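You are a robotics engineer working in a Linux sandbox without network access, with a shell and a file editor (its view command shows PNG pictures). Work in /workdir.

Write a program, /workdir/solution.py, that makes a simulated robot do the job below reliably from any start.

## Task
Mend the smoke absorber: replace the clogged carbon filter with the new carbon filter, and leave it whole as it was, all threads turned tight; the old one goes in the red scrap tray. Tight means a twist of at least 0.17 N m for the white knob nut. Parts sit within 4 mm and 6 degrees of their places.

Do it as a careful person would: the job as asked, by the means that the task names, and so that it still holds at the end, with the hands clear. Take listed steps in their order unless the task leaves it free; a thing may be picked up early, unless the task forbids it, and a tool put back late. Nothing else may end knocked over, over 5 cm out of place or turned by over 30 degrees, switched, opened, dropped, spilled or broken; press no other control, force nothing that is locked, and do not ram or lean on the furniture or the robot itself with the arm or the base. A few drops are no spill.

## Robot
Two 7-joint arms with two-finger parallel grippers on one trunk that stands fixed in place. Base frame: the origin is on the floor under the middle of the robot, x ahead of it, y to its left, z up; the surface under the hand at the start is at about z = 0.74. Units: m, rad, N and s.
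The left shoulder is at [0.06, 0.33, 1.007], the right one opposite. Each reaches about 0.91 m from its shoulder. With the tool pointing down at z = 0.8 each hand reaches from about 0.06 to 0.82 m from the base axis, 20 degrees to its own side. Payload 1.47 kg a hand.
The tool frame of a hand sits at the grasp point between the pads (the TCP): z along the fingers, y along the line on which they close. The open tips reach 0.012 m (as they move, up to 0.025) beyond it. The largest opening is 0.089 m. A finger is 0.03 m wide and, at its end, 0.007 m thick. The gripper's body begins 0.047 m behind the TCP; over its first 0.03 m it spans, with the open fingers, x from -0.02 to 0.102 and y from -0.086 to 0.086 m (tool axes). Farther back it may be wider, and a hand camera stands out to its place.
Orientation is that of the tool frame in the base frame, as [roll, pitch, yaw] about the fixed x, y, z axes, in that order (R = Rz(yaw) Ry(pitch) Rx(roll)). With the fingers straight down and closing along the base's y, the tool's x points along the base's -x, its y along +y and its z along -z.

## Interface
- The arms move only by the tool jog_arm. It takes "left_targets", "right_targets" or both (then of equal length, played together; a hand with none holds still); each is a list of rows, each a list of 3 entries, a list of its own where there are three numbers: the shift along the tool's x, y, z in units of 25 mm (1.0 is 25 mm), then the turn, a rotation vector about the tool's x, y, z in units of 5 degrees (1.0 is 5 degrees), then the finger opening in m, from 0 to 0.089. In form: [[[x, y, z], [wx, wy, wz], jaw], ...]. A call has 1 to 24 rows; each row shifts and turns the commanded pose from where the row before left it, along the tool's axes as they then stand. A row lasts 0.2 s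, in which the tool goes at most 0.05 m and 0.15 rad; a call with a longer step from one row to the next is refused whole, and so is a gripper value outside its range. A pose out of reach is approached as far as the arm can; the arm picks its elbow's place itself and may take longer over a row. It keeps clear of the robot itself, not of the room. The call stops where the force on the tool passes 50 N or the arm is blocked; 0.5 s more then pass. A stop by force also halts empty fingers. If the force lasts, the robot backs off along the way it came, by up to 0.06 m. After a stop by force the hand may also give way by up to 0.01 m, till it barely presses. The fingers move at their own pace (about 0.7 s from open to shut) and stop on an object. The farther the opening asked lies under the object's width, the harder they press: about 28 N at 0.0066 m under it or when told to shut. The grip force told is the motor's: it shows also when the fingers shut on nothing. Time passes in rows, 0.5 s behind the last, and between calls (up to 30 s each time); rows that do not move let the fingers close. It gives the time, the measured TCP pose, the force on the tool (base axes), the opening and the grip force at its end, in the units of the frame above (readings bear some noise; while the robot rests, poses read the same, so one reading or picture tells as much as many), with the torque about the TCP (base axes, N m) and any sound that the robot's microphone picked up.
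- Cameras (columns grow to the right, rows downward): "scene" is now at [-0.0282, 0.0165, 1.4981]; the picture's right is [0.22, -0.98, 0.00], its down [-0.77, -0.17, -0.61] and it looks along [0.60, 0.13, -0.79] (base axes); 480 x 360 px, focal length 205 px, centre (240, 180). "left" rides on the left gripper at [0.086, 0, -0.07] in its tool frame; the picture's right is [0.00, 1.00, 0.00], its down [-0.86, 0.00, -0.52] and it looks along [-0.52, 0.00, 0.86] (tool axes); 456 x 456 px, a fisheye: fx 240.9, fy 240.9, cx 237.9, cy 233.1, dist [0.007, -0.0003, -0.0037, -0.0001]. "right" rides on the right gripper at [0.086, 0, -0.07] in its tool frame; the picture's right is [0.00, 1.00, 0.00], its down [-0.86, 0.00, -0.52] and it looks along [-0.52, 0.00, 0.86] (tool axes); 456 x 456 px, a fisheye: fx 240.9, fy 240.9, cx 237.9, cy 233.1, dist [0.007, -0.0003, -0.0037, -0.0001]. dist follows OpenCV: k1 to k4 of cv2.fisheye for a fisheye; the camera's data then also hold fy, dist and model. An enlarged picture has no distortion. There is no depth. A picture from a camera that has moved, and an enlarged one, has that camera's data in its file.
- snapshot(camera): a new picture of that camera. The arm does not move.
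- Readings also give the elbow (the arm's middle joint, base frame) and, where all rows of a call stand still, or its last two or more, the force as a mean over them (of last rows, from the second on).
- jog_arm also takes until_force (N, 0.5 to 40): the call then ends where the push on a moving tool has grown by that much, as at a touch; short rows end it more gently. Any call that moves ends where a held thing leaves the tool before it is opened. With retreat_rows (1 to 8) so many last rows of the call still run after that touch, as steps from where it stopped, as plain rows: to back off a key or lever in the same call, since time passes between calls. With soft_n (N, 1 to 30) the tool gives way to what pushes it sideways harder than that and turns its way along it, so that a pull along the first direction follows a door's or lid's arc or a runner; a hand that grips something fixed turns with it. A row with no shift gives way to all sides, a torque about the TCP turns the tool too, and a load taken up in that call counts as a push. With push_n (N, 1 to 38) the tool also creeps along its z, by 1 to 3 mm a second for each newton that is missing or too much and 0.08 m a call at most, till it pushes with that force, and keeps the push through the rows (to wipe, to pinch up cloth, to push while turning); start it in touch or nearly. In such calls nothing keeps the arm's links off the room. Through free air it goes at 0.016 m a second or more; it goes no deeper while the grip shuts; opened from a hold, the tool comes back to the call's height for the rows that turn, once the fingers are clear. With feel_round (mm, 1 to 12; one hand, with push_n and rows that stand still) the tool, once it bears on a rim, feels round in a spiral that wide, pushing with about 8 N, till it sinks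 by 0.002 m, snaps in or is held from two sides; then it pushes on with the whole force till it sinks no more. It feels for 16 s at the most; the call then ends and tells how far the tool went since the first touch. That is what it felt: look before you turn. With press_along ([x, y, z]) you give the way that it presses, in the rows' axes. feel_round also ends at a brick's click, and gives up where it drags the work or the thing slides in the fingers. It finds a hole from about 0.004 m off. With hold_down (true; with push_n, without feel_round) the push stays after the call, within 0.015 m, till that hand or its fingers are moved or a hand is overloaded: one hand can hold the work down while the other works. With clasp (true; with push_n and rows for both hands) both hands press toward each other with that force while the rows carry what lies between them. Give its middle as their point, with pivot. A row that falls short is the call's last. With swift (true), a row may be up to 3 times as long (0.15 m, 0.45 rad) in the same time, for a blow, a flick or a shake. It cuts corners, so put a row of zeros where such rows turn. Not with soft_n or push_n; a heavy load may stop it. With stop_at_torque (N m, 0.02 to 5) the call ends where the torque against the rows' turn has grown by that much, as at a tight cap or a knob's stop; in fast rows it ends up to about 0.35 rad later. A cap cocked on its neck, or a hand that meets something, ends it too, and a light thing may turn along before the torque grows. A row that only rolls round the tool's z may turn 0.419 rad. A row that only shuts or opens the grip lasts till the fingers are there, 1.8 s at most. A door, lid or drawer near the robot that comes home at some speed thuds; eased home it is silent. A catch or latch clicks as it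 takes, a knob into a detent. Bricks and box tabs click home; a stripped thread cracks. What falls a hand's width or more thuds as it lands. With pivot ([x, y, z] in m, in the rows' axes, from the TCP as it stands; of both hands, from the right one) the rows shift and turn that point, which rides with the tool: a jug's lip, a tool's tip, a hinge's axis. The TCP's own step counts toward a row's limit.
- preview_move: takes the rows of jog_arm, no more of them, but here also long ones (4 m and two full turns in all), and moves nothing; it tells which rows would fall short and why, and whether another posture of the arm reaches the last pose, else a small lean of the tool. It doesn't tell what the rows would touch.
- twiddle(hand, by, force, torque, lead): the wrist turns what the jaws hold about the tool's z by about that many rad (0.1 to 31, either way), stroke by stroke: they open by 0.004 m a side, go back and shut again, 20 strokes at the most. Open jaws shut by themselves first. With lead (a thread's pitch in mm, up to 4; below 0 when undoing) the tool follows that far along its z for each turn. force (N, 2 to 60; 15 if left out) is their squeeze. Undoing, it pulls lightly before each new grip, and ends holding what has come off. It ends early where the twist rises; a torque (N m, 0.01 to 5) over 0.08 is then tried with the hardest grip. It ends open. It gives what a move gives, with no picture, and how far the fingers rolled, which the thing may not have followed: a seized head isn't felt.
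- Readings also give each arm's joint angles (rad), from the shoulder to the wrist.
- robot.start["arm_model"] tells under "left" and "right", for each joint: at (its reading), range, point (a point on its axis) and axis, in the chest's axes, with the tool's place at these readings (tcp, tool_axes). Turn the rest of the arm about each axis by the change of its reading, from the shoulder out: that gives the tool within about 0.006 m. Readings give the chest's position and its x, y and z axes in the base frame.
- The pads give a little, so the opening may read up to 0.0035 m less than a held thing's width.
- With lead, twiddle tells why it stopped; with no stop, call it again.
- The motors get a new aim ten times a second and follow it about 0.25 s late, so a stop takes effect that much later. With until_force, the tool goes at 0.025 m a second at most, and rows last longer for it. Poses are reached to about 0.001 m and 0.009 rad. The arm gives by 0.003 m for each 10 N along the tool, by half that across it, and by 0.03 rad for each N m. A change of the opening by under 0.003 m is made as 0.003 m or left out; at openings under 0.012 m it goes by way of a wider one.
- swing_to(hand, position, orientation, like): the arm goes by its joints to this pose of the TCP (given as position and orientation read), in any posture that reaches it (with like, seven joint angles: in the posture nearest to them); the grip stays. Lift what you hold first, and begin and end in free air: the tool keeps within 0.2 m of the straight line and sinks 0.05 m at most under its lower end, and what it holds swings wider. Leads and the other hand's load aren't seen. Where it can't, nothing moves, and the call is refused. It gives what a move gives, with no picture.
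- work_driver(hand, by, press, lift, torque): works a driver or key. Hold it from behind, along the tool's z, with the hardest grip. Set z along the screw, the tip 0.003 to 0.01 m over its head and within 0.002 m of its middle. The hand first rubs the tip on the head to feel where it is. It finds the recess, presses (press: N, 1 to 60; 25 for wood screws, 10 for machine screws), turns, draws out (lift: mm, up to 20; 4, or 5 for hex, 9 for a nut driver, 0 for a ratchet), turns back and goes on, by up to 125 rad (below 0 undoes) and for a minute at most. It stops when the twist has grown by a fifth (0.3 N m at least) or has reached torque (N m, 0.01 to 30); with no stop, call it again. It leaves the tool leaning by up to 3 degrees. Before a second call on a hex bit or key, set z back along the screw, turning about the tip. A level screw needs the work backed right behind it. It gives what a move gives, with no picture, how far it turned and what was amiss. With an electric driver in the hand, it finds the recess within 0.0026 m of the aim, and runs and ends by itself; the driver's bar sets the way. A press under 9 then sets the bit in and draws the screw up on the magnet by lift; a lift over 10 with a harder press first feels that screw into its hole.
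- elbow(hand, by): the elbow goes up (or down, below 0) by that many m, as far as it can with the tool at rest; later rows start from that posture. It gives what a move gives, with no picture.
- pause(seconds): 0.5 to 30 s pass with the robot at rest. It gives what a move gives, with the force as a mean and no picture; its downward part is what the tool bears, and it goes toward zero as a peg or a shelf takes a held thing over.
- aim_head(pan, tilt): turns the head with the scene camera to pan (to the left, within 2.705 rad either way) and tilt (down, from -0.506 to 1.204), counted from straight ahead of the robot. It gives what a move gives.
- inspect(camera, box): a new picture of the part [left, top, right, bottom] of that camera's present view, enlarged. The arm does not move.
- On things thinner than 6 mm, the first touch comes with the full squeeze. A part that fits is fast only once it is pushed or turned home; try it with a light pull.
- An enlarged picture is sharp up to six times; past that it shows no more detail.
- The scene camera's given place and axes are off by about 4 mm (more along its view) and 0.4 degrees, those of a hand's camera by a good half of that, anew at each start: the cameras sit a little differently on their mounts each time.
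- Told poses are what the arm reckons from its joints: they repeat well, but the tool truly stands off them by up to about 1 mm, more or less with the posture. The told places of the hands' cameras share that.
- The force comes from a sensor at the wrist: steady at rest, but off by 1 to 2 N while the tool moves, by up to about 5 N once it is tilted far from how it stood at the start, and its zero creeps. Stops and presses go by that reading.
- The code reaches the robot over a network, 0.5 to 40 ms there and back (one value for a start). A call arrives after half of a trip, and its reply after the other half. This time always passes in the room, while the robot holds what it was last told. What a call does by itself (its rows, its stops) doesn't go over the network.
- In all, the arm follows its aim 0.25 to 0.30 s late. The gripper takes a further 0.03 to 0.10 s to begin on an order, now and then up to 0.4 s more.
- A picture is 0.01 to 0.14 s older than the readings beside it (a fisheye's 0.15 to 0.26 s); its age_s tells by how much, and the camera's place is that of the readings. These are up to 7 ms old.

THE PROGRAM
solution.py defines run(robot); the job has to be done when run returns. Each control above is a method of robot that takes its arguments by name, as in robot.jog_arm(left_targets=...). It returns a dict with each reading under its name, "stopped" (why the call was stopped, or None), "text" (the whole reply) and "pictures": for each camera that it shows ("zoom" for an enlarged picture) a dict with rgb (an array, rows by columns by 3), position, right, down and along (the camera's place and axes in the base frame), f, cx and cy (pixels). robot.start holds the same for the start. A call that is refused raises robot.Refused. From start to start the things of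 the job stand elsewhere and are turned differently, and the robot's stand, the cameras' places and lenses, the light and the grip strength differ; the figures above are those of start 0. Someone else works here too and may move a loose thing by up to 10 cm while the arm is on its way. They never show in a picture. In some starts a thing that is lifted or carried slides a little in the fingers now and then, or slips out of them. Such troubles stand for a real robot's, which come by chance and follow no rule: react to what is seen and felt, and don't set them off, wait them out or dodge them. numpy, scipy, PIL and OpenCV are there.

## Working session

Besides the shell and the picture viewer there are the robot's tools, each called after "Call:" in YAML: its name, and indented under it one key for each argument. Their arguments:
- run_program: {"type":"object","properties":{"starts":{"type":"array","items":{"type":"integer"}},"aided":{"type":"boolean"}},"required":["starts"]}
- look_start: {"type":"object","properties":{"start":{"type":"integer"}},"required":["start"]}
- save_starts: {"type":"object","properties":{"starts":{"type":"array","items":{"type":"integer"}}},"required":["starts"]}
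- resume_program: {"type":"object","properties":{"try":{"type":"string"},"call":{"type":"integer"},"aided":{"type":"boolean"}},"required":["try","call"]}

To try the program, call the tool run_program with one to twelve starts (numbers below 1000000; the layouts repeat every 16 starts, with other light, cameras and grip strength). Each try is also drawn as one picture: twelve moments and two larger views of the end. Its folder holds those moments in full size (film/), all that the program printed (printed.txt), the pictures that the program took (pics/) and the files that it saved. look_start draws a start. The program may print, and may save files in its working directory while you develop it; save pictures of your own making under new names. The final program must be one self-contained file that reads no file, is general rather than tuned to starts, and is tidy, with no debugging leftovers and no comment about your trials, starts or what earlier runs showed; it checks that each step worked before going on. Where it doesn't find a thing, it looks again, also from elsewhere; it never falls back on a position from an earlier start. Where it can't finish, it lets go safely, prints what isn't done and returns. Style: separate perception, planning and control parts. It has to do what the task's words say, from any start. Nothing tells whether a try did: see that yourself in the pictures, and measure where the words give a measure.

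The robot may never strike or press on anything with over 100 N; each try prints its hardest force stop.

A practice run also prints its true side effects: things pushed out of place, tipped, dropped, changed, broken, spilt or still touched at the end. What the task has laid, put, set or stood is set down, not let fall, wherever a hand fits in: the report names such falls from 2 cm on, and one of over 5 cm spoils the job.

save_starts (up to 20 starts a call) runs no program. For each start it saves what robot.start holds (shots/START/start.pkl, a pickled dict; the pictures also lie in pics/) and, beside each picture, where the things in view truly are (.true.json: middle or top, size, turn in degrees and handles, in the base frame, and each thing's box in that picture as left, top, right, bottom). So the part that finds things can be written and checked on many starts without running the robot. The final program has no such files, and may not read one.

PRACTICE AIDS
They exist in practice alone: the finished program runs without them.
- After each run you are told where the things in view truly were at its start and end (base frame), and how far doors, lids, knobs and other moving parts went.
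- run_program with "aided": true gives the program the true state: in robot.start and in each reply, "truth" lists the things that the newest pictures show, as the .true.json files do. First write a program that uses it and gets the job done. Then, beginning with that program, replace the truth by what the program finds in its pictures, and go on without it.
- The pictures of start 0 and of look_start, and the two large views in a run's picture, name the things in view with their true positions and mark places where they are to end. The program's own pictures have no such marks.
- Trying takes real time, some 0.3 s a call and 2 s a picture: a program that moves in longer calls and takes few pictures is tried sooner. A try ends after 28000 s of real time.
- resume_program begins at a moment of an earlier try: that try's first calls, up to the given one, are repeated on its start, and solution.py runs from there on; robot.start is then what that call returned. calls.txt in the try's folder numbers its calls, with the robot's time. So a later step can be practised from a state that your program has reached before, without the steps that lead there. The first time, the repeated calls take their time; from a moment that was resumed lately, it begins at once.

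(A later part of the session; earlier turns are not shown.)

```bash
cd /workdir && sed -n 481,900p solution.py
```

```text
    hits = np.concatenate(sorted(hits, key=np.sum)[-2:])
    for view, camera in zip(views, cameras):
        view.camera = camera
    return Fit(pose, mount, hits.sum() / max(hits.size, 1), hits.sum())


def along_tab(view, pose):
    """A filter's pose, turned so that x lies along its tab."""
    def evidence(candidate):
        total = 0.0
        for side, height in product((-0.005, 0.005), (FILTER.top, FILTER.height)):
            x, y = np.meshgrid(np.linspace(-0.016, 0.016, 17), side + np.linspace(-0.0025, 0.0025, 7))
            strip = view.sample(view.classes["light"],
                                view.project(place(candidate, np.dstack([x, y, np.full_like(x, height)]))))
            total += abs(np.percentile(strip[2:] - strip[:-2], (30, 70), axis=1)).min(0).max()
        return total

    return max((pose, pose @ frame(yaw=np.pi / 2)), key=evidence)


def oriented(view, shape, pose):
    return along_tab(view, pose) if shape in (FILTER, CLOGGED_FILTER) else pose


def upright_fit(view, shape, guess, reach):
    freedom = RESTING * (1, 1, 1, 1, 1, shape.symmetry > 0)
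    fit = fit_outline([view], shape, guess, freedom, reach)
    fit.pose = frame((*fit.pose[:2, 3], guess[2, 3]), yaw_of(fit.pose))
    return fit


def find_on_bench(view, shape):
    """The pose of a thing in a picture of the whole bench, or None."""
    def is_on_bench(points):
        return view.sample(bench_in(view), view.project(points)) > 0.5

    score, pose = search([view], shape, frame((*MAP_CENTRE, BENCH)), 0.45, 3, is_on_bench)[0]
    if score < 0.58:
        return None
    return along_tab(view, upright_fit(view, shape, pose, 0.004).pose) if shape is FILTER else pose


def find_upright(view, shape, guess, radius):
    """The pose of a thing that stands at the guess's height and within radius of it, or None."""
    for score, pose in search([view], shape, guess, radius, 3):
        fit = upright_fit(view, shape, pose, 0.002 if shape is NUT else 0.004)
        if fit.is_good and score + fit.support > 1.1:
            return oriented(view, shape, fit.pose)
    return None


def sightings(views, shape, centre, radius, heights, may_lie):
    """The likeliest places of a thing within radius of centre, with its foot at any of these heights."""
    hits = [hit for height in heights for hit in search(views, shape, frame((*centre[:2], height)), radius, 3, may_lie)]
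    poses = []
    for score, pose in sorted(hits, key=lambda hit: -hit[0]):
        if score > 0.2 and may_lie(pose[:3, 3]) and all(apart(pose, other) > shape.radius for other in poses):
            poses.append(pose)
    return poses


def attitudes(shape):
    """Turns, about its middle, from which to fit a thing that may lie any way up."""
    tilts = {0.0: 1, 0.8: 8, 1.57: 12, 2.3: 8, np.pi: 1} if shape is NUT else {0.0: 1, 0.3: 8}
    middle = frame((0, 0, shape.top / 2))
    return [middle @ offset(turn=turn) @ np.linalg.inv(middle)
            for tilt, count in tilts.items() for turn in circle(tilt, 0.0, count)]


def find_fallen(views, shape, middle, may_lie):
    """The pose of a thing that lies anyhow with its middle about there, or None."""
    heights = np.unique(np.maximum(middle[2] - shape.top / 2 + np.linspace(-0.016, 0.016, 9), BENCH - 0.004))
    for guess in sightings(views, shape, middle, shape.radius, heights, may_lie)[:1]:
        guesses, fits = guess @ np.array(attitudes(shape)), []
        for reach in (0.003 + shape.radius / 10, 0.001 + shape.radius / 20):
            fits += [fit_outline(views, shape, guess, ANYHOW, reach) for guess in guesses]
            fits.sort(key=lambda fit: -fit.support * fit.count)
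            guesses = [fit.pose for fit in fits[:3]]
        if fits[0].is_good and may_lie(fits[0].pose[:3, 3]):
            return oriented(views[-1], shape, fits[0].pose)
    return None


def find_held(view, shape, guess):
    """The pose of a thing in the fingers, where it may have slid and tipped from the guess."""
    points, normals = outline_points(view, shape, guess, with_top=True)
    flank = 0.0005 * view.scale(guess[:3, 3]) + 0.5
    image = cv2.GaussianBlur(np.log(view.rgb + 8), (0, 0), flank / 2)
    pivot = frame((0, 0, (shape.shoulder + shape.height) / 2))
    best = np.zeros(4)   # shifts along x, y and z, and the turn about y
    for span, counts in (((0.012, 0.0, 0.012, 0.16), (33, 1, 33, 9)), ((0.001, 0.001, 0.001, 0.02), (7, 7, 7, 5))):
        slides = best + np.array(list(product(*map(np.linspace, np.negative(span), span, counts))))
        poses = frame(slides[:, :3])
        poses[:, :3, :3] = Rotation.from_rotvec(np.outer(slides[:, 3], (0, 1, 0))).as_matrix()
        poses = guess @ pivot @ poses @ np.linalg.inv(pivot)
        pixels = view.project(place(poses, points))
        steps = view.sample(image, pixels + flank * normals) - view.sample(image, pixels - flank * normals)
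        seen = view.sample(view.seen, pixels)
        contrast = (np.tanh(np.linalg.norm(steps, axis=2) / 0.4) * seen).sum(1) / (seen.sum(1) + 1)
        index = (contrast - 12 * np.linalg.norm(slides * (1, 1, 1, 0.05), axis=1)).argmax()
        best = slides[index]
    return poses[index]


def bench_in(view):
    """The part of a picture that the bench top takes: the hull of its green mat."""
    mat = cv2.morphologyEx((view.classes["green"] > 0.6).astype(np.uint8), cv2.MORPH_OPEN, np.ones((5, 5)))
    _, labels, stats, _ = cv2.connectedComponentsWithStats(mat)
    areas = stats[1:, cv2.CC_STAT_AREA]
    bench = np.zeros(mat.shape, np.float32)
    if areas.size:
        large = np.isin(labels, 1 + np.flatnonzero(areas > 0.05 * areas.max()))
        cv2.fillConvexPoly(bench, cv2.convexHull(cv2.findNonZero(large.astype(np.uint8))), 1.0)
    return bench


def bench_map(view, things):
    """Grids over the bench: where a thing may be laid, and where other things stand."""
    pixels = view.from_above(MAP_CENTRE, BENCH, MAP_CELLS, MAP_STEP)
    bench = view.sample(bench_in(view), pixels) > 0.5
    known = np.zeros(bench.shape, np.uint8)
    for thing in things:
        cover = np.vstack([thing.shape.outline.corners, circle(thing.shape.radius * 0.75, thing.shape.height, 8)])
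        paint(known, view.cast(place(thing.pose, cover), BENCH), MAP_CENTRE - MAP_CELLS * MAP_STEP, MAP_STEP, 1)
    known = cv2.dilate(known, np.ones((3, 3))) > 0
    strange = bench & ~known & (view.sample(view.classes["green"], pixels) < 0.4)
    strange = cv2.morphologyEx(strange.astype(np.uint8), cv2.MORPH_OPEN, np.ones((5, 5)))
    clutter = np.zeros_like(strange)
    for contour in cv2.findContours(strange, cv2.RETR_EXTERNAL, cv2.CHAIN_APPROX_SIMPLE)[0]:
        cv2.fillConvexPoly(clutter, cv2.convexHull(contour), 1)
    return bench & (clutter == 0), clutter > 0


# ======================================================================================
# Planning
# ======================================================================================

SIDES = {"left": 1, "right": -1}
DOWN = np.diag([-1.0, 1.0, -1.0, 1.0])   # fingers down, closing along y
FINGERTIP = 0.025      # beyond the TCP
FINGER_ENDS = np.array([(-0.015, 0.0, FINGERTIP), (0.015, 0.0, FINGERTIP)])
TIP_GAP = 0.0025       # is left under the fingertips in a grasp
FULLY_OPEN = 0.089
WRIST_BACK, WRIST_ASIDE = 0.2466, 0.076   # the wrist's place, from the TCP
STRETCH = 0.644        # the most from shoulder to wrist
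WRIST_TURN = 2.8       # of the last joint, either way
OWN_WIDTH = 0.43       # the arms stay this near the robot's middle plane, since a wall may stand beside it
BERTH = 0.2            # between a wrist and the other, parked hand
BOARD_TOP = BENCH + 0.28
BOARD_LEAN = 0.4       # the leaflets lean back from the work by more than this for each m of height
CARRY = BENCH + 0.100  # a carried thing's foot passes over the absorber's handle
CLEAR = CARRY + FINGERTIP + 0.01   # at this height the TCP passes over all the things
NUDGE = 0.007          # the absorber itself is lifted no more than this


def hand_spheres(opening):
    """Centres (tool frame) and radii of spheres that cover a hand with its camera."""
    spheres = [(0.080, 0, -0.072, 0.028), (0.05, 0, -0.11, 0.03), (-0.035, 0, -0.14, 0.035), (0, 0, -0.16, 0.045),
               (0, 0, -0.24, 0.06)]
    for side in (-1, 1):
        spheres += [(x, side * (opening / 2 + 0.003), 0.015, 0.009) for x in (-0.008, 0.008)]
        spheres += [(0, side * (opening / 2 + 0.010), -0.012, 0.017), (0, side * 0.025, -0.09, 0.04),
                    (0, side * (opening / 2 + 0.020), -0.05, 0.022)]
    spheres = np.array(spheres)
    return spheres[:, :3], spheres[:, 3]


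def footprint(shape):
    """Points that cover a thing's foot, closest along its rim."""
    if shape is NUT:
        return circle(NUT_RADIUS, 0.0, 8)
    half = shape.outline.corners.max(0)
    rim = [point for t in np.linspace(-1, 1, 13) for side in (-1, 1) for point in ((t, side, 0), (side, t, 0))]
    return np.array(rim + list(product(np.linspace(-0.6, 0.6, 4), np.linspace(-0.6, 0.6, 4), [0]))) * half


def path(start, goal, turn, count):
    """Poses on a straight line after start, turning by the given angle about the vertical."""
    rest = turn_of(np.linalg.inv(frame(yaw=turn) @ start) @ goal)
    poses = []
    for part in np.arange(1, count + 1) / count:
        pose = frame(yaw=part * turn) @ start @ offset(turn=part * rest)
        pose[:3, 3] = start[:3, 3] + part * (goal[:3, 3] - start[:3, 3])
        poses.append(pose)
    return np.array(poses)


class Arm:
    """Kinematics of one arm."""

    def __init__(self, side, readings):
        model = readings["arm_model"][side]
        chest = offset(readings["chest position"], Rotation.from_matrix(np.array(readings["chest axes"]).T).as_rotvec())
        self.side, self.sign = side, SIDES[side]
        self.at, self.limits = np.array(model["at"]), np.array(model["range"])
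        self.points = place(chest, model["point"])
        self.axes = np.array(model["axis"]) @ chest[:3, :3].T
        self.tool = chest @ offset(model["tcp"], Rotation.from_matrix(np.array(model["tool_axes"]).T).as_rotvec())
        self.shoulder = self.points[1]
        self.parked = frame((0.34, self.shoulder[1], BOARD_TOP + 0.08), np.pi) @ DOWN

    def forward(self, joints):
        """The tool's pose, and a point on each joint's axis with that axis."""
        turns = Rotation.from_rotvec(self.axes * (joints - self.at)[:, None]).as_matrix()
        motion, points, axes = np.eye(4), [], []
        for point, axis, turn in zip(self.points, self.axes, turns):
            points.append(motion[:3, :3] @ point + motion[:3, 3])
            axes.append(motion[:3, :3] @ axis)
            motion[:3, 3] += motion[:3, :3] @ (point - turn @ point)
            motion[:3, :3] = motion[:3, :3] @ turn
        return motion @ self.tool, np.array(points), np.array(axes)

    def follow(self, joints, pose, free=np.ones(7), steps=2):
        """The posture at a pose by the least motion of the joints, which is how the arm jogs."""
        for _ in range(steps):
            tool, points, axes = self.forward(joints)
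            miss = np.concatenate([pose[:3, 3] - tool[:3, 3], turn_of(pose @ np.linalg.inv(tool))])
            slopes = np.vstack([np.cross(axes, tool[:3, 3] - points).T, axes.T]) * free
            change = slopes.T @ np.linalg.solve(slopes @ slopes.T + 1e-5 * np.eye(6), miss)
            joints = joints + change / max(1.0, abs(change).max() / 0.4)
            if abs(change).max() < 1e-4:
                break
        return joints

    def posture(self, pose):
        """The posture at a pose that has the elbow straight up."""
        guess = np.array([-self.sign * self.heading(pose), 0.2, 0.0, 1.8, 0.0, 1.2, self.wind(pose)])
        return self.follow(guess, pose, np.array([1, 1, 0, 1, 1, 1, 1]), 40)

    def reaches(self, pose):
        joints = self.posture(pose)
        within = (joints > self.limits[:, 0]) & (joints < self.limits[:, 1])
        return within.all() and np.allclose(self.forward(joints)[0], pose, atol=0.005)

    def _to_wrist(self, poses):
        along = poses[..., :3, 2]
        line = poses[..., :3, 3] - WRIST_BACK * along - self.shoulder
        aside = line - along * (line * along).sum(-1, keepdims=True)
        return line - WRIST_ASIDE * aside / np.linalg.norm(aside, axis=-1, keepdims=True)

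    def slack(self, poses):
        """How much farther the arm could stretch."""
        return STRETCH - np.linalg.norm(self._to_wrist(poses), axis=-1)

    def leeway(self, poses):
        """How much nearer the wrist could get to the other hand, where that is parked."""
        wrist = poses[..., :2, 3] - WRIST_BACK * poses[..., :2, 2]
        return np.linalg.norm(wrist - self.parked[:2, 3] * (1, -1), axis=-1) - BERTH

    def heading(self, poses):
        line = self._to_wrist(poses)
        return np.arctan2(line[..., 1], line[..., 0])

    def wind(self, poses):
        """The last joint's angle: 0 with the camera on the side away from the shoulder."""
        return wrap(self.sign * (yaw_of(poses) - self.heading(poses)))

    def turn(self, start, goals):
        """The hand's turn about the vertical that keeps the last joint in its range."""
        return self.sign * (self.wind(goals) - self.wind(start)) + self.heading(goals) - self.heading(start)

    def upright(self, position, wind=0.0):
        """The pose with the fingers straight down and the last joint at this angle."""
        return frame(position, self.heading(frame(position) @ DOWN) + np.pi + self.sign * wind) @ DOWN

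    def drawn_in(self, pose):
        """The pose, moved toward the shoulder until it is in easy reach."""
        way = np.array([np.cos(self.heading(pose)), np.sin(self.heading(pose)), 0.0])
        while self.slack(pose) < 0.006:
            pose = frame(-0.002 * way) @ pose
        return pose

    def width(self, joints):
        """How far the elbow's housing stands out to the arm's own side."""
        _, points, axes = self.forward(joints)
        return self.sign * points[3, 1] + max(0.085 * self.sign * axes[3, 1], 0.02)


class Room:
    """The bench with what stands on it."""

    def __init__(self, free, clutter, kit):
        def depth(mask):
            return cv2.distanceTransform(mask.astype(np.uint8), cv2.DIST_L2, 5) * MAP_STEP

        self.to_edge = depth(free) - depth(~free)
        self.to_clutter = np.minimum(depth(~clutter), 1.0) - depth(clutter)
        self.origin = MAP_CENTRE
        self.centre = kit.absorber.pose[:2, 3]
        self.things = kit.things

    def correct(self, shift, but):
        """Shifts all that was surveyed, once the survey's error is known from one thing."""
        self.origin = self.origin + shift
        for thing in self.things:
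            if thing.holder is None and thing is not but:
                thing.pose = frame((*shift, 0.0)) @ thing.pose

    def around(self, thing):
        """A thing and what bears it: the hand that takes it comes near to these."""
        if not thing.fallen:
            return [thing, thing.holder]
        foot = np.array([[*thing.middle[:2], BENCH]])
        return [thing] + [other for other in self.things if self._to_thing(foot, other)[0] < 0.001]

    def _look_up(self, grid, points):
        cells = np.clip(np.rint((points[..., :2] - self.origin) / MAP_STEP) + MAP_CELLS, 0, 2 * MAP_CELLS).astype(int)
        return grid[cells[..., 1], cells[..., 0]]

    @staticmethod
    def _to_thing(points, thing):
        """From points to a thing: its body, and the ridge along it that bears handles, studs and nuts."""
        local, body = (points - thing.pose[:3, 3]) @ thing.pose[:3, :3], thing.shape.outline.corners.max(0)
        gaps = []
        for x, y, top in (body, (body[0], NUT_RADIUS, thing.shape.height)):
            beyond = abs(local - (0, 0, top / 2)) - (x, y, top / 2)
            gaps.append(np.linalg.norm(np.maximum(beyond, 0), axis=-1) + np.minimum(beyond.max(-1), 0))
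        return np.minimum(*gaps)

    def _to_things(self, points, ignore):
        gap = np.ones(points.shape[:-1])
        for thing in self.things:
            if thing.holder is None and not thing.lost and thing not in ignore:
                gap = np.minimum(gap, self._to_thing(points, thing))
        return gap

    def may_lie(self, thing, points):
        """Whether a lost thing can be at these points: on the bench or a thing, and not where its like is."""
        borne = (points[..., 2] < BENCH + 0.022) | (self._to_things(points, (thing,)) < thing.shape.radius + 0.008)
        possible = borne & (self.edge_gap(points) > -0.01)
        for other in self.things:
            if other.shape is thing.shape and other is not thing and not other.lost:
                possible &= np.linalg.norm((points - other.middle)[..., :2], axis=-1) > 1.2 * other.shape.radius
        return possible

    def edge_gap(self, points):
        """From points to the edge of the free bench."""
        return self._look_up(self.to_edge, points)

    def floor_gap(self, points, ignore):
        """From points on the bench to its edge or to the next thing."""
        return np.minimum(self.edge_gap(points), self._to_things(points, ignore))

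    def air_gap(self, points, ignore):
        """From points over the bench to the next thing."""
        way = points[..., :2] - self.centre
        back = BOARD_LEAN * (points[..., 2:] - BENCH) / (np.linalg.norm(way, axis=-1, keepdims=True) + 1e-9)
        beside = self._look_up(self.to_clutter, self.centre + way * np.maximum(1 - back, 0))
        return np.minimum(np.maximum(beside, points[..., 2] - BOARD_TOP), self._to_things(points, ignore))

    def hand_gap(self, tools, opening, ignore=()):
        centres, radii = hand_spheres(opening)
        points = place(tools, centres)
        return (np.minimum(self.air_gap(points, ignore), OWN_WIDTH + 0.03 - abs(points[..., 1])) - radii).min(-1)

    def spots(self, shape, near, ignore, span=0.4, turns=(0.0,)):
        """Poses on the bench around near where such a thing has room, and the gap left around each."""
        axis = np.arange(-round(span / 0.01), round(span / 0.01) + 1) * 0.01
        centres = np.array([(near[0, 3] + x, near[1, 3] + y, BENCH) for x in axis for y in axis])
        centres = centres[self.floor_gap(centres, ignore) > shape.outline.corners.max(0)[:2].min()]
        poses = frame(centres[:, None], yaw_of(near) + np.asarray(turns)).reshape(-1, 4, 4)
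        gaps = self.floor_gap(place(poses, footprint(shape)), ignore).min(-1)
        return poses[gaps > 0.004], gaps[gaps > 0.004]


def shortfall(value, wanted, least):
    """A cost that is 0 from wanted upward, 1 at least and infinite under it."""
    return np.where(value < least, np.inf, np.clip((wanted - value) / (wanted - least), 0, 1) ** 2)


def opening_for(shape):
    return 0.036 if shape is NUT else 0.030


def grasps(shape, fitting=True):
    """The tool's poses in a thing's frame, with their costs.

    A lean lengthens the reach; the deepest holds too poorly for fitting a thing into another.
    """
    if shape is NUT:
        ways = product(np.radians(np.arange(0, 360, 30)), [0.0])
    else:
        ways = product((0.0, np.pi), np.radians([0, 10, 20, 30, -15] + ([] if fitting else [40])))
    return [(frame((0, 0, shape.shoulder + TIP_GAP + 0.015 * abs(np.sin(lean))), yaw) @ DOWN
             @ offset(turn=(0, lean, 0)) @ frame((0, 0, -FINGERTIP)), max(1.5 * lean, -4 * lean, 30 * (lean - 0.55)))
            for yaw, lean in ways]


def righted(grasp):
    """The pose nearest to upright in which a nut in this grasp can be let go on the floor, and how far it drops."""
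    leans = [DOWN @ offset(turn=(0, lean, 0)) for lean in np.radians(np.arange(-30, 56, 5))]
    tool = min(leans, key=lambda tool: tilt_of(tool @ np.linalg.inv(grasp)))
    pose = tool @ np.linalg.inv(grasp)
    foot, tips = lowest(pose, NUT.outline.corners), lowest(tool, FINGER_ENDS)
    return frame((*-pose[:2, 3], -min(foot, tips))) @ pose, max(foot - tips, 0.0)


def righting_grasps(pose):
    """Grasps across the knob of a fallen nut, with their costs: the more they can right it, the better."""
    knob, axis = place(pose, [(0, 0, (HUB_HEIGHT + NUT.top) / 2)])[0], pose[:3, 2]
    floor = lowest(pose, NUT.outline.corners) + 0.0015
    yaws = np.arctan2(axis[1], axis[0]) + np.radians(np.arange(0, 360, 15 if abs(axis[2]) > 0.98 else 180))
    for yaw, lean, aside in product(yaws, np.radians([0, -15, 15, -30, 30]), np.linspace(-0.008, 0.008, 5)):
        tool = frame(knob, yaw) @ DOWN @ offset(turn=(0, lean, 0)) @ frame((aside, 0, -FINGERTIP))
        depth = min((lowest(tool, FINGER_ENDS) - floor) / np.cos(lean), 0.007)
        grasp = np.linalg.inv(pose) @ tool @ frame((0, 0, depth))
        rest, drop = righted(grasp)
        yield grasp, 5 * tilt_of(rest) + 60 * drop + 0.3 * abs(lean) + 20 * abs(aside) + shortfall(depth, 0.004, 0.0)


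class Goals:
    """Poses where a thing may be set, with their costs; they follow the thing that is to hold it."""

    def __init__(self, poses, holder=None, costs=0.0):
        self.place = Thing("", None, np.reshape(poses, (-1, 4, 4)), holder)
        self.holder = holder
        self.costs = costs + np.zeros(len(self.poses))

    @property
    def poses(self):
```

```bash
cd /workdir && sed -n 901,1290p solution.py
```

```text
        return self.place.pose


@dataclass
class Transfer:
    side: str
    grasp: np.ndarray
    goal: np.ndarray
    cost: float


class Planner:
    """Chooses hands, grasps, places and routes."""

    def __init__(self, arms, room):
        self.arms, self.room = arms, room
        self.failures = []

    @staticmethod
    def carry_height(thing):
        return BENCH + NUDGE if thing.shape is CLOSED_ABSORBER else CARRY + 0.025 * thing.fallen

    def shun(self, thing, side, grasp):
        """Makes a grasp that has failed less likely to be chosen again."""
        self.failures.append((thing, side, thing.pose @ grasp))

    def _stance_costs(self, arm, thing, poses, grasp, ignore):
        """Of holding a thing at these poses and at carrying height over them."""
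        tools = poses @ grasp
        lifted = tools.copy()
        lifted[:, 2, 3] += np.maximum(self.carry_height(thing) - poses[:, 2, 3], 0)
        winds = abs(arm.wind(tools))
        slack = np.minimum(arm.slack(tools), arm.slack(lifted) + 0.02 * thing.fallen)
        costs = (shortfall(slack, 0.02, 0.0) + shortfall(WRIST_TURN - winds, 0.4, 0.0)
                 + shortfall(arm.leeway(tools), 0.05, 0.0))
        costs[(tools[:, 2, 2] > -0.75) & (winds < 1.2)] = np.inf   # a deep lean toward the shoulder folds the wrist
        some = np.isfinite(costs)
        costs[some] += 2 * shortfall(self.room.hand_gap(tools[some], opening_for(thing.shape), ignore), 0.015, -0.002)
        return costs

    def _pick_cost(self, side, thing, grasp):
        """Of taking a thing up with this grasp."""
        tool = thing.pose @ grasp
        failures = sum(np.allclose(tool, other, atol=0.15) for *who, other in self.failures if who == [thing, side])
        stance, = self._stance_costs(self.arms[side], thing, thing.pose[None], grasp, self.room.around(thing))
        return failures + stance

    def _goal_costs(self, arm, thing, grasp, goals):
        """Of setting a thing at each of the goals with this grasp."""
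        turns = arm.turn(thing.pose @ grasp, goals.poses @ grasp)
        costs = goals.costs + 0.1 * abs(turns)
        if thing.shape is CLOSED_ABSORBER:
            costs[abs(turns) > np.pi] = np.inf
        return costs + self._stance_costs(arm, thing, goals.poses, grasp, (thing, goals.holder))

    def _options(self, thing, goals, sides):
        """For each arm and grasp that can take the thing: the costs of setting it at each goal."""
        for side, (grasp, cost) in product(sides, grasps(thing.shape, bool(thing.holder or goals.holder))):
            cost += self._pick_cost(side, thing, grasp) + tilt_of(thing.pose @ grasp @ DOWN) * thing.fallen
            if np.isfinite(cost):
                yield side, grasp, cost + self._goal_costs(self.arms[side], thing, grasp, goals)

    def least_costs(self, thing, goals, sides=SIDES):
        options = [costs for _, _, costs in self._options(thing, goals, sides)]
        return np.min(options + [np.full(len(goals.poses), np.inf)], axis=0)

    def _way_is_clear(self, arm, thing, grasp, goal):
        """Whether the thing, lifted to its carrying height, gets to over the goal."""
        height = self.carry_height(thing)
        start, end = (raised(pose, max(height - pose[2, 3], 0)) @ grasp for pose in (thing.pose, goal))
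        tools = path(start, end, arm.turn(start, end), 12)
        feet = place(tools @ np.linalg.inv(grasp), footprint(thing.shape))
        passed = self.room.things if height >= CARRY else (thing,)
        return (self.room.hand_gap(tools[1:], thing.shape.grip, passed).min() > -0.002
                and self.room.air_gap(feet[2:], passed).min() > 0.002 and arm.leeway(tools).min() > -0.02
                and (not thing.fallen or arm.reaches(thing.pose @ grasp) and arm.reaches(end)))

    def _cheapest(self, thing, goals, options):
        found = [Transfer(side, grasp, goals.poses[index], costs[index]) for side, grasp, costs in options
                 for index in np.argsort(costs)[:24] if np.isfinite(costs[index])]
        return next((plan for plan in sorted(found, key=lambda plan: plan.cost)
                     if self._way_is_clear(self.arms[plan.side], thing, plan.grasp, plan.goal)), None)

    def transfer(self, thing, goals, sides=SIDES):
        """The best way to take a thing to one of the goals, or None."""
        return self._cheapest(thing, goals, self._options(thing, goals, sides))

    def onward(self, thing, goals, side, grasp):
        """The best way to take a thing that is already held to one of the goals, or None."""
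        return self._cheapest(thing, goals, [(side, grasp, self._goal_costs(self.arms[side], thing, grasp, goals))])

    def righting(self, nut, sides=SIDES):
        """The best way to take a fallen nut to a free spot and nearer to upright, or None."""
        options = [(cost + self._pick_cost(side, nut, grasp), side, grasp)
                   for (grasp, cost), side in product(righting_grasps(nut.pose), sides)]
        for cost, side, grasp in sorted(options, key=lambda option: option[0])[:30]:
            if np.isfinite(cost) and (plan := self.onward(nut, self.landings(nut, grasp), side, grasp)):
                return plan
        return None

    def vantage(self, thing, plan):
        """A place for the held thing short of its goal, from where the camera sees past it."""
        arm = self.arms[plan.side]
        back = -frame(yaw=yaw_of(plan.goal @ plan.grasp))[:3, 0]
        for distance in (0.045, 0.035, 0.025):
            pose = frame(distance * back) @ plan.goal
            if (self._way_is_clear(arm, thing, plan.grasp, pose)
                    and arm.slack(raised(pose, CARRY - pose[2, 3]) @ plan.grasp) > 0):
                return pose
        return None

    def wrench_costs(self, side, nuts):
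        """Of turning nuts at these poses round and round with one hand."""
        arm = self.arms[side]
        tools = nuts[:, None] @ np.array([grasp for grasp, _ in grasps(NUT)])
        gaps = self.room.hand_gap(tools, opening_for(NUT), self.room.things).min(-1)
        return (shortfall(arm.slack(frame((0, 0, CARRY - BENCH - NUT_SEAT)) @ tools[:, 0]), 0.04, 0.008)
                + shortfall(-arm.sign * arm.heading(tools[:, 0]), 0.18, 0.07) + 2 * shortfall(gaps, 0.025, 0.005)
                + shortfall(arm.leeway(tools[:, 0]), 0.05, 0.01))

    def _spare_reach(self, poses):
        """How much farther than over these poses a hand gets with its fingers straight down."""
        return np.max([arm.slack(raised(poses, CLEAR - BENCH) @ DOWN) for arm in self.arms.values()], axis=0)

    def spots_for(self, thing):
        """Where a part may lie meanwhile: near by, well within reach, and with room around it."""
        if thing.shape is NUT:
            poses, gaps = self.room.spots(NUT, thing.pose, (thing,), 0.3, np.radians(np.arange(0, 360, 45)))
            costs = (4 * apart(poses, thing.pose) + 2 * shortfall(gaps, 0.045, 0.012)
                     + shortfall(self.room.edge_gap(poses[:, :3, 3]), 0.09, 0.012))
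        else:
            poses, gaps = self.room.spots(thing.shape, thing.pose, (thing,), 0.45, np.radians(np.arange(0, 360, 15)))
            costs = 2 * apart(poses, thing.pose) + 3 * shortfall(gaps, 0.025, 0.004)
        return Goals(poses, costs=costs + 3 * shortfall(self._spare_reach(poses), 0.06, -0.15))

    def landings(self, nut, grasp):
        """Where a fallen nut in this grasp may be let go: it needs room to topple and to be taken again."""
        spots = self.spots_for(nut)
        gaps = self.room.floor_gap(spots.poses[:, :3, 3], (nut,))
        hand_gaps = self.room.hand_gap(spots.poses @ grasps(NUT)[0][0], opening_for(NUT), (nut,))
        costs = (4 * shortfall(gaps, 0.11, 0.012) + 2 * shortfall(hand_gaps, 0.015, 0.0)
                 + 2 * shortfall(self._spare_reach(spots.poses), 0.12, 0.02))
        return Goals(spots.poses @ righted(grasp)[0], costs=spots.costs + costs)

    def spots_beside_grille(self, nut, grille):
        """Where a nut may lie so that the grille will still find room."""
        kept = self.transfer(grille, self.spots_for(grille))
        spots = self.spots_for(nut)
        if kept:
            gaps = GRILLE.outline.distance(place(np.linalg.inv(kept.goal), spots.poses[:, :3, 3])) - NUT_RADIUS
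            spots.costs += np.minimum(3 * shortfall(gaps, 0.045, 0.015), 10.0)
        return spots

    def spots_at(self, thing, pose):
        """A pose itself and, failing that, the free spots right around it."""
        poses, _ = self.room.spots(thing.shape, pose, (thing,), 0.02, np.radians([-15, 0, 15]))
        poses = np.concatenate([pose[None], poses])
        return Goals(poses, costs=300 * apart(poses, pose) + 12 * abs(wrap(yaw_of(poses) - yaw_of(pose))))

    def spots_away_from(self, thing, other):
        """Where a part may lie so that it leaves another thing room."""
        spots = self.spots_for(thing)
        spots.costs += 12 * np.maximum(0.35 - apart(spots.poses, other.pose), 0)
        return spots

    def stopovers(self, thing, goals, sides):
        """Spots on the bench from which a thing can be taken on to one of its goals."""
        spots = self.spots_for(thing)
        spots.costs += np.min([self.least_costs(Thing("", thing.shape, pose, goals.holder), spots, sides)
                               for pose in goals.poses[np.argsort(goals.costs)[:4]]], axis=0)
        return spots

    def work_pose(self, absorber, tray, new_filter):
        """Where the absorber should stand so that the whole job is in reach and its parts find room."""
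        poses, gaps = self.room.spots(absorber.shape, absorber.pose, (absorber,), 0.2,
                                      np.radians(np.arange(-90, 91, 15)))
        costs = (6 * apart(poses, absorber.pose) + 0.5 * abs(wrap(yaw_of(poses) - yaw_of(absorber.pose)))
                 + 3 * shortfall(gaps, 0.025, 0.008))
        for end in (-1, 1):
            nuts = poses @ frame((end * STUD_X, 0, NUT_SEAT))
            costs += np.min([self.wrench_costs(side, nuts) for side in SIDES], axis=0)
        poses, costs = poses[np.isfinite(costs)], costs[np.isfinite(costs)]
        costs += self.least_costs(absorber, Goals(poses))
        scrap = [Thing("", FILTER, pose, tray) for pose in tray_goals(tray).poses]
        for sources in (scrap, [new_filter]):
            ways = [self.least_costs(source, Goals(poses @ frame((0, 0, FILTER_SEAT), yaw), absorber))
                    for source in sources for yaw in (0, np.pi)]
            costs += np.minimum(np.min(ways, axis=0), 8.0)
        best, least = None, np.inf
        for _ in range(40):
            index = costs.argmin() if costs.size else None
            if index is None or costs[index] + 1.0 >= least:
                break
            total = costs[index] + self._cost_of_parking(absorber, poses[index])
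            if total < least:
                best, least = poses[index], total
            alike = (apart(poses, poses[index]) < 0.025) & (abs(wrap(yaw_of(poses) - yaw_of(poses[index]))) < 0.3)
            costs[alike] = np.inf
        return best

    def _cost_of_parking(self, absorber, pose):
        """Of laying the grille aside once the absorber has been moved to this pose."""
        if self.transfer(absorber, Goals(pose)) is None:
            return np.inf
        was, absorber.pose = absorber.pose, pose
        grille = Thing("", GRILLE, raised(pose, BODY_TOP), absorber)
        plan = self.transfer(grille, self.spots_for(grille))
        absorber.pose = was
        return plan.cost if plan else np.inf

    def route(self, arm, joints, pose, opening, ignore):
        """Postures to swing through so that the hand gets to the pose, or None.

        The way may lead higher up, and nearer to the middle of the bench.
        """
        tool, best, widest = arm.forward(joints)[0], None, -np.inf
        for inward, height in product((0.0, 0.3), (0.0, BENCH + 0.2, BOARD_TOP + 0.06)):
            stops = [arm.drawn_in(frame((0.0, -inward * end[1, 3], height - end[2, 3])) @ end)
                     for end in (tool, pose) if end[2, 3] < height - 0.01]
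            postures = [arm.posture(stop) for stop in stops + [pose]]
            between = joint_path([joints] + postures, 0.15)
            gaps = self.room.hand_gap(np.array([arm.forward(q)[0] for q in between]), opening, ignore)
            gap, least = min(gaps.min(), 0.015), min(0.005, gaps[0], gaps[-1]) - 0.002
            if gap > max(least, widest + 0.002) and all(map(arm.reaches, stops + [pose])):
                best, widest = postures, gap
            if widest > 0.013:
                break
        return best


def joint_path(postures, step):
    """The postures with more between them, so that no joint moves by over step from one to the next."""
    return np.vstack([postures[0]] + [np.linspace(a, b, int(abs(b - a).max() / step) + 2)[1:]
                                      for a, b in zip(postures, postures[1:])])


def first_route(arm, joints):
    """Postures that lead from any start to the parked one, before anything is known of the room.

    The hand gets no lower and the arm no wider than they are, or than is safe anywhere.
    """
    centres, radii = hand_spheres(FULLY_OPEN)

    def extents(posture):
        tool, points, _ = arm.forward(posture)
        hand = place(tool, centres)
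        return np.array([arm.width(posture), (arm.sign * hand[:, 1] + radii).max(), -(hand[:, 2] - radii).min(),
                         -(arm.sign * hand[:, 1] - radii).min(), -arm.sign * points[3, 1]])

    bounds = np.maximum([OWN_WIDTH, OWN_WIDTH + 0.02, -BOARD_TOP - 0.02, -0.05, -0.15], extents(joints) + 0.002)

    def excess(postures):
        return max((extents(posture) - bounds).max() for posture in joint_path([joints] + postures, 0.08))

    goal = arm.posture(arm.parked)
    best, least = [goal], excess([goal])
    chance = np.random.default_rng(0)
    for _ in range(400):
        if least <= 0:
            break
        vias = best[:-1] or list(np.linspace(joints, goal, 4)[1:3])
        vias = [np.clip(via + chance.normal(0, 0.15, 7), *(arm.limits + (0.1, -0.1)).T) for via in vias]
        if (over := excess(vias + [goal])) < least:
            best, least = vias + [goal], over
    return best


def tray_goals(tray):
    return Goals(tray.pose @ frame((0, 0, TRAY_FLOOR), np.arange(4) * np.pi / 2), tray)


def filter_goals(absorber):
    return Goals(absorber.pose @ frame((0, 0, FILTER_SEAT), (0.0, np.pi)), absorber)


def grille_goals(absorber):
    """The grille fits either way round; the way it came off is preferred."""
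    return Goals(absorber.pose @ frame((0, 0, BODY_TOP), (0.0, np.pi)), absorber, np.array([0.0, 5.0]))


# ======================================================================================
# Control
# ======================================================================================

SHUT = 0.0             # the hardest grip
LIGHT_GRIP = 0.021     # on a nut that runs freely
TOUCH, PUSH = 3.0, 9.0   # N
STROKE = 5.4           # of the wrist, when turning a nut


class Trouble(Exception):
    """A step went wrong."""


class Rig:
    """The robot's controls with their latest readings."""

    def __init__(self, robot):
        self.robot, self.readings = robot, robot.start

    def call(self, control, **arguments):
        """Runs a control; tells why it was stopped, or None."""
        try:
            self.readings = getattr(self.robot, control)(**arguments)
        except self.robot.Refused as refusal:
            raise Trouble(f"{control} was refused: {refusal}") from refusal
        return self.readings["stopped"]

    def enlarge(self, camera, corners):
        return self.robot.inspect(camera=camera, box=[int(value) for value in corners])["pictures"]["zoom"]

    def scene_picture(self, pan, points):
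        """An enlarged picture of the points from the head."""
        self.call("aim_head", pan=pan, tilt=0.88)
        self.call("pause", seconds=0.5)
        whole = View(self.robot.snapshot(camera="scene")["pictures"]["scene"])
        pixels = np.clip(whole.project(np.asarray(points)), 0, np.array(whole.seen.shape[::-1]) - 1)
        return self.enlarge("scene", [*pixels.min(0), *pixels.max(0)])


class Hand:
    """One arm with its gripper and camera."""

    def __init__(self, rig, side):
        self.rig, self.side = rig, side
        self.arm = Arm(side, rig.readings)
        self.lens = rig.readings["pictures"][side]
        self.camera = np.linalg.inv(self.pose) @ View(self.lens).camera
        self.mount = None      # correction of the camera's told place, once it is measured
        self.aim = self.pose   # the commanded pose
        self.jaw = FULLY_OPEN
        self.load = None       # the thing held
        self.hold = None       # its pose in the tool frame

    def _reading(self, name):
        return np.array(self.rig.readings[f"{self.side}_{name}"])

    @property
    def pose(self):
        return offset(self._reading("position"), Rotation.from_euler("xyz", self._reading("orientation")).as_rotvec())

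    @property
    def joints(self):
        return self._reading("joint angles")

    @property
    def gap(self):
        return float(self._reading("finger_gap"))

    @property
    def is_calibrated(self):
        return self.mount is not None

    @property
    def load_pose(self):
        return self.pose @ self.hold

    # ---- moving ----

    def _run(self, control, aim, **arguments):
        """Runs a control that is to end at aim; tells why it was stopped, or None. Watches over the load."""
        stopped = self.rig.call(control, **arguments)
        miss = np.inf if aim is None else np.linalg.norm(aim[:3, 3] - self.pose[:3, 3])
        self.aim = self.pose if stopped or miss > 0.005 else aim
        if thing := self.load:
            thing.pose = self.load_pose
            if not self.grips(thing.shape):
                self.load, thing.lost = None, True
                raise Trouble(f"the {thing.name} slipped out of the fingers")
        return stopped

    def _rows(self, steps):
        return {f"{self.side}_targets": [[(step[:3, 3] / 0.025).tolist(), (np.degrees(turn_of(step)) / 5).tolist(),
                                          self.jaw] for step in steps]}

    def _trace(self, poses, **options):
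        """Jogs through poses, a row for each; tells why it was stopped, or None."""
        poses = np.array(poses)
        poses[:, :3, 3] = poses[:, :3, 3].round(4)   # the rows are taken in tenths of a mm
        for first in range(0, len(poses), 24):
            part = poses[first:first + 24]
            steps = np.linalg.inv(np.concatenate([self.aim[None], part[:-1]])) @ part
            if stopped := self._run("jog_arm", part[-1], **self._rows(steps), **options):
                return stopped
        return None

    def _line(self, goal, turn, step):
        turn = wrap(yaw_of(goal) - yaw_of(self.aim)) if turn is None else turn
        angle = abs(turn) + np.linalg.norm(turn_of(np.linalg.inv(frame(yaw=turn) @ self.aim) @ goal))
        length = np.linalg.norm(goal[:3, 3] - self.aim[:3, 3])
```

```bash
cd /workdir && sed -n 1291,1670p solution.py
```

```text
        return path(self.aim, goal, turn, 1 + int(max(length / step, angle / 0.12)))

    def rest(self):
        self._trace([self.aim])

    def glide(self, goal, turn=None):
        """Goes straight to a pose through free air. Where the elbow would stray, it is first set upright."""
        poses = self._line(goal, turn, 0.02)
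        while len(poses):
            joints, count = self.joints, 0
            for pose in poses:
                joints = self.arm.follow(joints, pose)
                if count and (self.arm.width(joints) > OWN_WIDTH or abs(joints[2]) > 1.2):
                    break
                count += 1
            if stopped := self._trace(poses[:count]):
                raise Trouble(f"the {self.side} arm was stopped: {stopped}")
            poses = poses[count:]
            if len(poses):
                self.swing([self.arm.posture(self.aim)])

    def settle(self, goal):
        """Glides to a pose near by, and corrects what the arm has missed it by."""
        self.glide(goal)
        if apart(self.pose, goal) > 0.0009:
            self.aim = self.pose
            self.glide(goal)

    def feel(self, goal, force=TOUCH):
        """Goes straight to a pose, slowly at the last; tells whether it met something on the way."""
        poses = self._line(goal, None, 0.0025)
        return self._trace(np.concatenate([poses[:-6][::-2][::-1], poses[-6:]]), until_force=force) is not None

    def swing(self, postures):
        """Goes through postures by the joints, in legs short enough to keep to the planned way."""
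        for joints in postures:
            change = abs(joints - self.joints)
            legs = 1 + int(max(change[:6].max() / 1.0, change[6] / 2.9))
            for leg in np.linspace(self.joints, joints, legs + 1)[1:]:
                pose = self.arm.forward(leg)[0]
                angles = Rotation.from_matrix(pose[:3, :3]).as_euler("xyz")
                if stopped := self._run("swing_to", pose, hand=self.side, position=pose[:3, 3].tolist(),
                                        orientation=angles.tolist(), like=leg.tolist()):
                    raise Trouble(f"the {self.side} arm was stopped: {stopped}")

    # ---- turning nuts ----

    def roll(self, angle, rise=0.0, **options):
        """Turns clockwise, seen from above, about the load or the TCP; tells why it was stopped, or None."""
        centre = (self.aim @ self.hold if self.load else self.aim)[:3, 3]
        off_axis = np.linalg.norm((centre - self.aim[:3, 3])[:2]) + 0.02 * tilt_of(self.aim @ DOWN)
        count = 1 + int(abs(angle) / (0.4 if off_axis < 0.0015 else 0.14))   # only a plain roll may go so fast
        return self._trace([frame(centre + (0, 0, part * rise), -part * angle) @ frame(-centre) @ self.aim
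                            for part in np.arange(1, count + 1) / count], **options)

    def wind_to(self, angle):
        """Rolls until the wrist has this much of a turn behind it, counted clockwise from its middle."""
        self.roll(angle + self.arm.sign * self.joints[6])

    def pulls_free(self):
        """Tries the held nut with a light pull, and goes back if its thread holds it."""
        start = self.aim
        height = self.pose[2, 3]
        self._trace([raised(start, height + 0.0035 - start[2, 3])] * 3)
        free = self.pose[2, 3] - height > 0.002 and self._reading("mean force")[2] > -3.0
        if not free:
            self._trace([start])
        return free

    def tighten(self, torque, angle):
        """Turns the nut between the fingers on; tells how far it went until it took the torque, or None."""
        stopped = self._run("twiddle", None, hand=self.side, by=angle, lead=1000 * PITCH, torque=torque)
        self.jaw = self.gap
        return abs(self.rig.readings["fingers rolled"]) if stopped and "torque asked" in stopped else None

    # ---- gripping ----

    def set_jaw(self, opening):
        if opening != self.jaw:
            self.jaw = opening
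            self.rest()

    def grips(self, shape):
        return abs(self.gap - shape.grip) < 0.004

    def take(self, thing, grasp):
        """Shuts the fingers on a thing."""
        self.set_jaw(SHUT)
        if not self.grips(thing.shape):
            raise Trouble(f"the fingers missed the {thing.name}")
        self.load, self.hold = thing, np.linalg.inv(grasp)

    def let_go(self):
        shape, self.load = self.load.shape, None
        self.set_jaw(opening_for(shape))

    # ---- looking ----

    def picture(self, points):
        """An enlarged picture that holds the points, taken once the hand has come to rest."""
        self.rest()
        camera = self.pose @ self.camera
        local = (np.asarray(points) - camera[:3, 3]) @ camera[:3, :3]
        slopes = np.clip(local[:, :2] / np.maximum(local[:, 2:], 1e-3), -1.4, 1.4)
        corners = np.array(list(product(*zip(slopes.min(0), slopes.max(0)))))
        lengths = np.linalg.norm(corners, axis=1, keepdims=True) + 1e-9
        pixels = [self.lens["cx"], self.lens["cy"]] + self.lens["f"] * np.arctan(lengths) * corners / lengths
        inner = np.array([pixels[:2, 0].max(), pixels[::2, 1].max(), pixels[2:, 0].min(), pixels[1::2, 1].min()])
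        size = len(self.lens["rgb"]) - 1
        corner = np.clip(inner[:2], 0, size - 40)
        return self.rig.enlarge(self.side, [*corner, *np.clip(inner[2:], corner + 40, size)])

    def view(self, picture, hide_load=True):
        """The picture just taken, without what the hand itself covers."""
        view = View(picture, self.mount)
        inner = self.gap / 2
        for side in (-1, 1):
            for width, outer, back, front in ((0.016, inner + 0.010, 0.0, FINGERTIP),
                                              (0.017, inner + 0.020, -0.025, 0.0),
                                              (0.02, inner + 0.035, -0.06, -0.025)):
                corners = list(product((-width, width), (side * inner, side * outer), (back, front)))
                view.hide(place(self.pose, corners))
        view.hide(place(self.pose, list(product((-0.04, 0.04), (-0.06, 0.06), (-0.08, -0.05)))))
        if self.load and hide_load:
            view.hide(place(self.load_pose, self.load.shape.outline.corners * (1.02, 1.02, 1.0)))
        return view


# ======================================================================================
# The job
# ======================================================================================

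LOOSE = 0.13           # a thing that was moved, or has fallen, is looked for this far around
LOOKOUT = BENCH + 0.13
WINDS = (0.0, 2.1, -2.1)           # three sides to look from
TIGHT, NIP = 0.24, 0.32            # N m; the job asks for 0.17 at least, and the sensor is noisy
TRIES, SAME_TRIES = 12, 5          # at a step: in all, and with one and the same trouble


def around(pose, radius, height=0.0):
    return place(frame(pose[:3, 3]), circle(radius, height, 12))


class Scout:
    """Moves the cameras about, and keeps the things' places up to date."""

    def __init__(self, rig, hands, kit):
        self.rig, self.hands, self.kit = rig, hands, kit
        self.room = self.planner = None

    # ---- getting about ----

    def go(self, hand, pose):
        """Swings a hand to a pose, round what is in the way."""
        miss = np.linalg.inv(hand.pose) @ pose
        if np.linalg.norm(miss[:3, 3]) > 0.004 or np.linalg.norm(turn_of(miss)) > 0.03:
            route = self.planner.route(hand.arm, hand.joints, pose, hand.gap, [hand.load])
            if route is None:
                raise Trouble(f"there is no clear way for the {hand.side} hand")
            hand.swing(route)

    def park(self, but=None):
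        for hand in self.hands.values():
            if hand is not but:
                self.go(hand, hand.arm.parked)

    def look_from(self, hand, pose, shape):
        """Brings an empty hand to where a thing under this pose of the tool is in good view."""
        height = max(pose[2, 3] + (0.036 if shape is NUT else 0.06), CLEAR)
        pose = hand.arm.drawn_in(raised(pose, height - pose[2, 3]))
        opening = 0.05 if shape is NUT else FULLY_OPEN
        if self.room.hand_gap(pose, opening) < 0.015:
            opening = opening_for(shape)
        while self.room.hand_gap(pose, opening) < 0.003:
            pose = hand.arm.drawn_in(frame((0.0, -0.02 * pose[1, 3], 0.01)) @ pose)
        hand.set_jaw(min(hand.jaw, opening))
        self.park(but=hand)
        self.go(hand, pose)
        hand.set_jaw(opening)

    def nearest_hand(self, point):
        tool = frame((*point[:2], LOOKOUT)) @ DOWN
        return max(self.hands.values(),
                   key=lambda hand: min(hand.arm.slack(tool), hand.arm.leeway(tool), 0.03) + 0.01 * hand.is_calibrated)

    # ---- with the head's camera ----

    def _head_views(self):
        for pan, side in ((0.0, 0.42), (0.25, 0.6), (-0.25, 0.6)):
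            yield View(self.rig.scene_picture(pan, list(product((0.25, 1.0), (-side, side), (BENCH,)))))

    def survey(self):
        """Finds the things on the bench, and the room between them."""
        for view in self._head_views():
            poses = {thing: find_on_bench(view, thing.shape) for thing in self.kit.loose}
            missing = [thing.name for thing, pose in poses.items() if pose is None]
            if not missing:
                break
        else:
            raise Trouble(f"the {missing[0]} is not to be seen")
        for thing, pose in poses.items():
            thing.pose = pose
        self.room = Room(*bench_map(view, self.kit.loose), self.kit)
        self.planner = Planner({side: hand.arm for side, hand in self.hands.items()}, self.room)

    # ---- with a hand's camera ----

    def _view_of(self, hand, shape, pose, margin=0.017):
        return hand.view(hand.picture(around(pose, shape.radius + margin, shape.top)))

    def _views_around(self, hand, shape, middle, margin):
        """Views from three sides of a place where a thing may lie."""
        foot, views = frame(middle - (0, 0, shape.top / 2)), []
        for wind in WINDS:
            self.look_from(hand, hand.arm.upright(middle + (0, 0, 0.05 + margin / 2), wind), shape)
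            views.append(self._view_of(hand, shape, foot, margin))
        return views

    def sight(self, hand, thing):
        """Measures an upright thing's pose from where the hand is; gives the view, or None if it does not show."""
        view = self._view_of(hand, thing.shape, thing.pose)
        pose = find_upright(view, thing.shape, thing.pose, 0.02 if thing.shape is NUT else 0.07)
        if pose is None:
            return None
        thing.pose = pose
        return view

    def sight_anew(self, hand, thing):
        """Looks at a thing that did not show from other sides, and comes back; gives the view, or None."""
        start, view = hand.aim, None
        for wind in WINDS:
            pose = hand.arm.drawn_in(hand.arm.upright(start[:3, 3], wind))
            is_other = abs(wind - hand.arm.wind(start)) > 0.5
            if not view and is_other and self.room.hand_gap(pose, hand.gap, [hand.load]) > 0.005:
                self.go(hand, pose)
                view = self.sight(hand, thing)
        self.go(hand, start)
        return view

    def examine(self, hand, thing, middle):
        """Measures the pose of a thing that lies anyhow with its middle about there; tells whether it shows."""
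        views = self._views_around(hand, thing.shape, middle, 0.025)
        pose = find_fallen(views, thing.shape, middle, partial(self.room.may_lie, thing))
        if pose is None:
            return False
        if thing.shape is not NUT and pose[:3, 0] @ thing.pose[:3, 0] < 0:   # it looks the same from both ends
            pose = pose @ frame(yaw=np.pi)
        self.kit.put(thing, pose, fallen=True)
        return True

    def missed(self, thing):
        """Marks a thing as lost; gives the trouble that this is."""
        self.kit.put(thing, thing.pose)
        thing.lost = True
        return Trouble(f"the {thing.name} is not at its place")

    def confirm(self, hand, thing):
        """Measures the pose of a thing that has to be about where it is thought to be; gives the view."""
        expected = thing.pose
        view = self.sight(hand, thing) or self.sight_anew(hand, thing)
        if view is None:
            raise self.missed(thing)
        if apart(thing.pose, expected) > 0.02:
            raise Trouble(f"the {thing.name} has been moved")
        return view

    def locate(self, hand, thing, grasp):
        """Measures a thing's pose from over its grasp. What sits in the absorber is found by the absorber."""
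        if thing.fallen:
            if not self.examine(hand, thing, thing.middle):
                raise self.missed(thing)
            return
        self.calibrate(hand)
        self.look_from(hand, thing.pose @ grasp, thing.shape)
        if thing.holder is not self.kit.absorber:
            self.confirm(hand, thing)
            return
        thing.pose = oriented(self.confirm(hand, thing.holder), thing.shape, thing.pose)
        if thing.shape is NUT:
            self.sight(hand, thing)

    def calibrate(self, hand):
        """Measures the mount of a hand's camera, from three sides of the absorber."""
        if hand.is_calibrated:
            return
        absorber, views = self.kit.absorber, []
        surveyed = absorber.pose
        for wind in WINDS:
            self.look_from(hand, hand.arm.upright((*absorber.pose[:2, 3], LOOKOUT), wind), absorber.shape)
            views.append(self.confirm(hand, absorber))
        fit = fit_outline(views, absorber.shape, absorber.pose, RESTING, 0.009)
        if not fit.is_good:
            raise Trouble("the views of the absorber do not agree")
        absorber.pose = frame((*fit.pose[:2, 3], BENCH), yaw_of(fit.pose))
        if not any(other.is_calibrated for other in self.hands.values()):
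            self.room.correct((absorber.pose - surveyed)[:2, 3], but=absorber)
        hand.mount = fit.mount

    def check_hold(self, hand):
        """Measures how the load sits in the fingers; tells how far it has slid."""
        shape, was = hand.load.shape, hand.load_pose
        picture = hand.picture(around(was, 1.1 * shape.radius + 0.006, shape.top))
        pose = find_held(hand.view(picture, hide_load=False), shape, hand.load_pose)
        hand.hold = np.linalg.inv(hand.pose) @ pose
        return np.linalg.norm((pose - was)[:3, 3])

    def measure_stud(self, hand, stud):
        """The place of the stud under a held nut, as near as a close look tells it."""
        fit = upright_fit(hand.view(hand.picture(around(stud, 0.02, 0.005))), STUD, stud, 0.003)
        return fit.pose if fit.support > 0.4 and apart(fit.pose, stud) < 0.0023 else stud

    # ---- lost things ----

    def find_lost(self):
        for thing in self.kit.things:
            if thing.lost:
                if not any(self._find_near(thing, near) for near in self._likely_places(thing)):
                    raise Trouble(f"the {thing.name} is not to be found")
                thing.lost = False
                self._settle(thing)

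    def _candidates(self, views, thing, centre, radius, heights):
        """The middles of the likeliest places of a thing over the bench."""
        poses = sightings(views, thing.shape, centre, radius, heights, partial(self.room.may_lie, thing))
        return [pose[:3, 3] + (0, 0, thing.shape.top / 2) for pose in poses[:3]]

    def _likely_places(self, thing):
        """Its last place first, then those that the head's camera shows."""
        yield thing.middle
        self.park()
        for view in self._head_views():
            yield from self._candidates([view], thing, MAP_CENTRE, 0.45, [BENCH])

    def _find_near(self, thing, near):
        """Looks around a place, and then closely at what may be the thing; tells whether it was found."""
        hand = self.nearest_hand(near)
        views = self._views_around(hand, thing.shape, np.array([*near[:2], BENCH + 0.04]), LOOSE)
        heights = [BENCH] if thing in (self.kit.absorber, self.kit.tray) else LANDINGS
        return any(self.examine(self.nearest_hand(middle), thing, middle)
                   for middle in self._candidates(views, thing, near, LOOSE, heights))

    def _settle(self, thing):
        """Takes a thing that was found as set down, if it stands level on its stud, or on the bench and in reach."""
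        pose, is_nut = thing.pose, thing.shape is NUT
        level = tilt_of(pose) < (0.2 if is_nut else 0.06)
        on_bench = pose[2, 3] < BENCH + 0.006 and set(self.room.around(thing)) == {thing}
        if level and is_nut and apart(pose, stud := self.kit.stud(thing)) < 0.004:
            self.kit.put(thing, raised(stud, np.clip(pose[2, 3] - stud[2, 3], 0.0, NUT_TRAVEL)), self.kit.absorber)
        elif level and on_bench or thing in (self.kit.absorber, self.kit.tray):
            self.kit.put(thing, frame((*pose[:2, 3], BENCH), yaw_of(pose)))
            thing.fallen = is_nut and self.planner.transfer(thing, self.planner.spots_for(thing)) is None


class Handler:
    """Takes things up and sets them down."""

    def __init__(self, scout):
        self.scout, self.hands, self.kit = scout, scout.hands, scout.kit
        self.origin = None   # where the thing in hand came from

    @property
    def planner(self):
        return self.scout.planner

    def move(self, thing, goals):
        """Takes a thing to one of its goals, unless it lies well where it is."""
        if goals.holder is None and thing.holder is None and not thing.fallen:
            plan = self.planner.transfer(thing, goals)
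            if plan and np.allclose(plan.goal, thing.pose, atol=0.002):
                return
        self.deliver(self.fetch(thing, goals), goals)

    def fetch(self, thing, goals, sides=SIDES):
        """Takes a thing up with a hand and a grasp that suit its goals, by way of the bench if need be."""
        if self.planner.transfer(thing, goals, sides) is None:
            stopovers = self.planner.stopovers(thing, goals, sides)
            self.deliver(self._pick(thing, partial(self.planner.transfer, thing, stopovers)), stopovers)
        return self._pick(thing, partial(self.planner.transfer, thing, goals), sides)

    def right_nuts(self):
```

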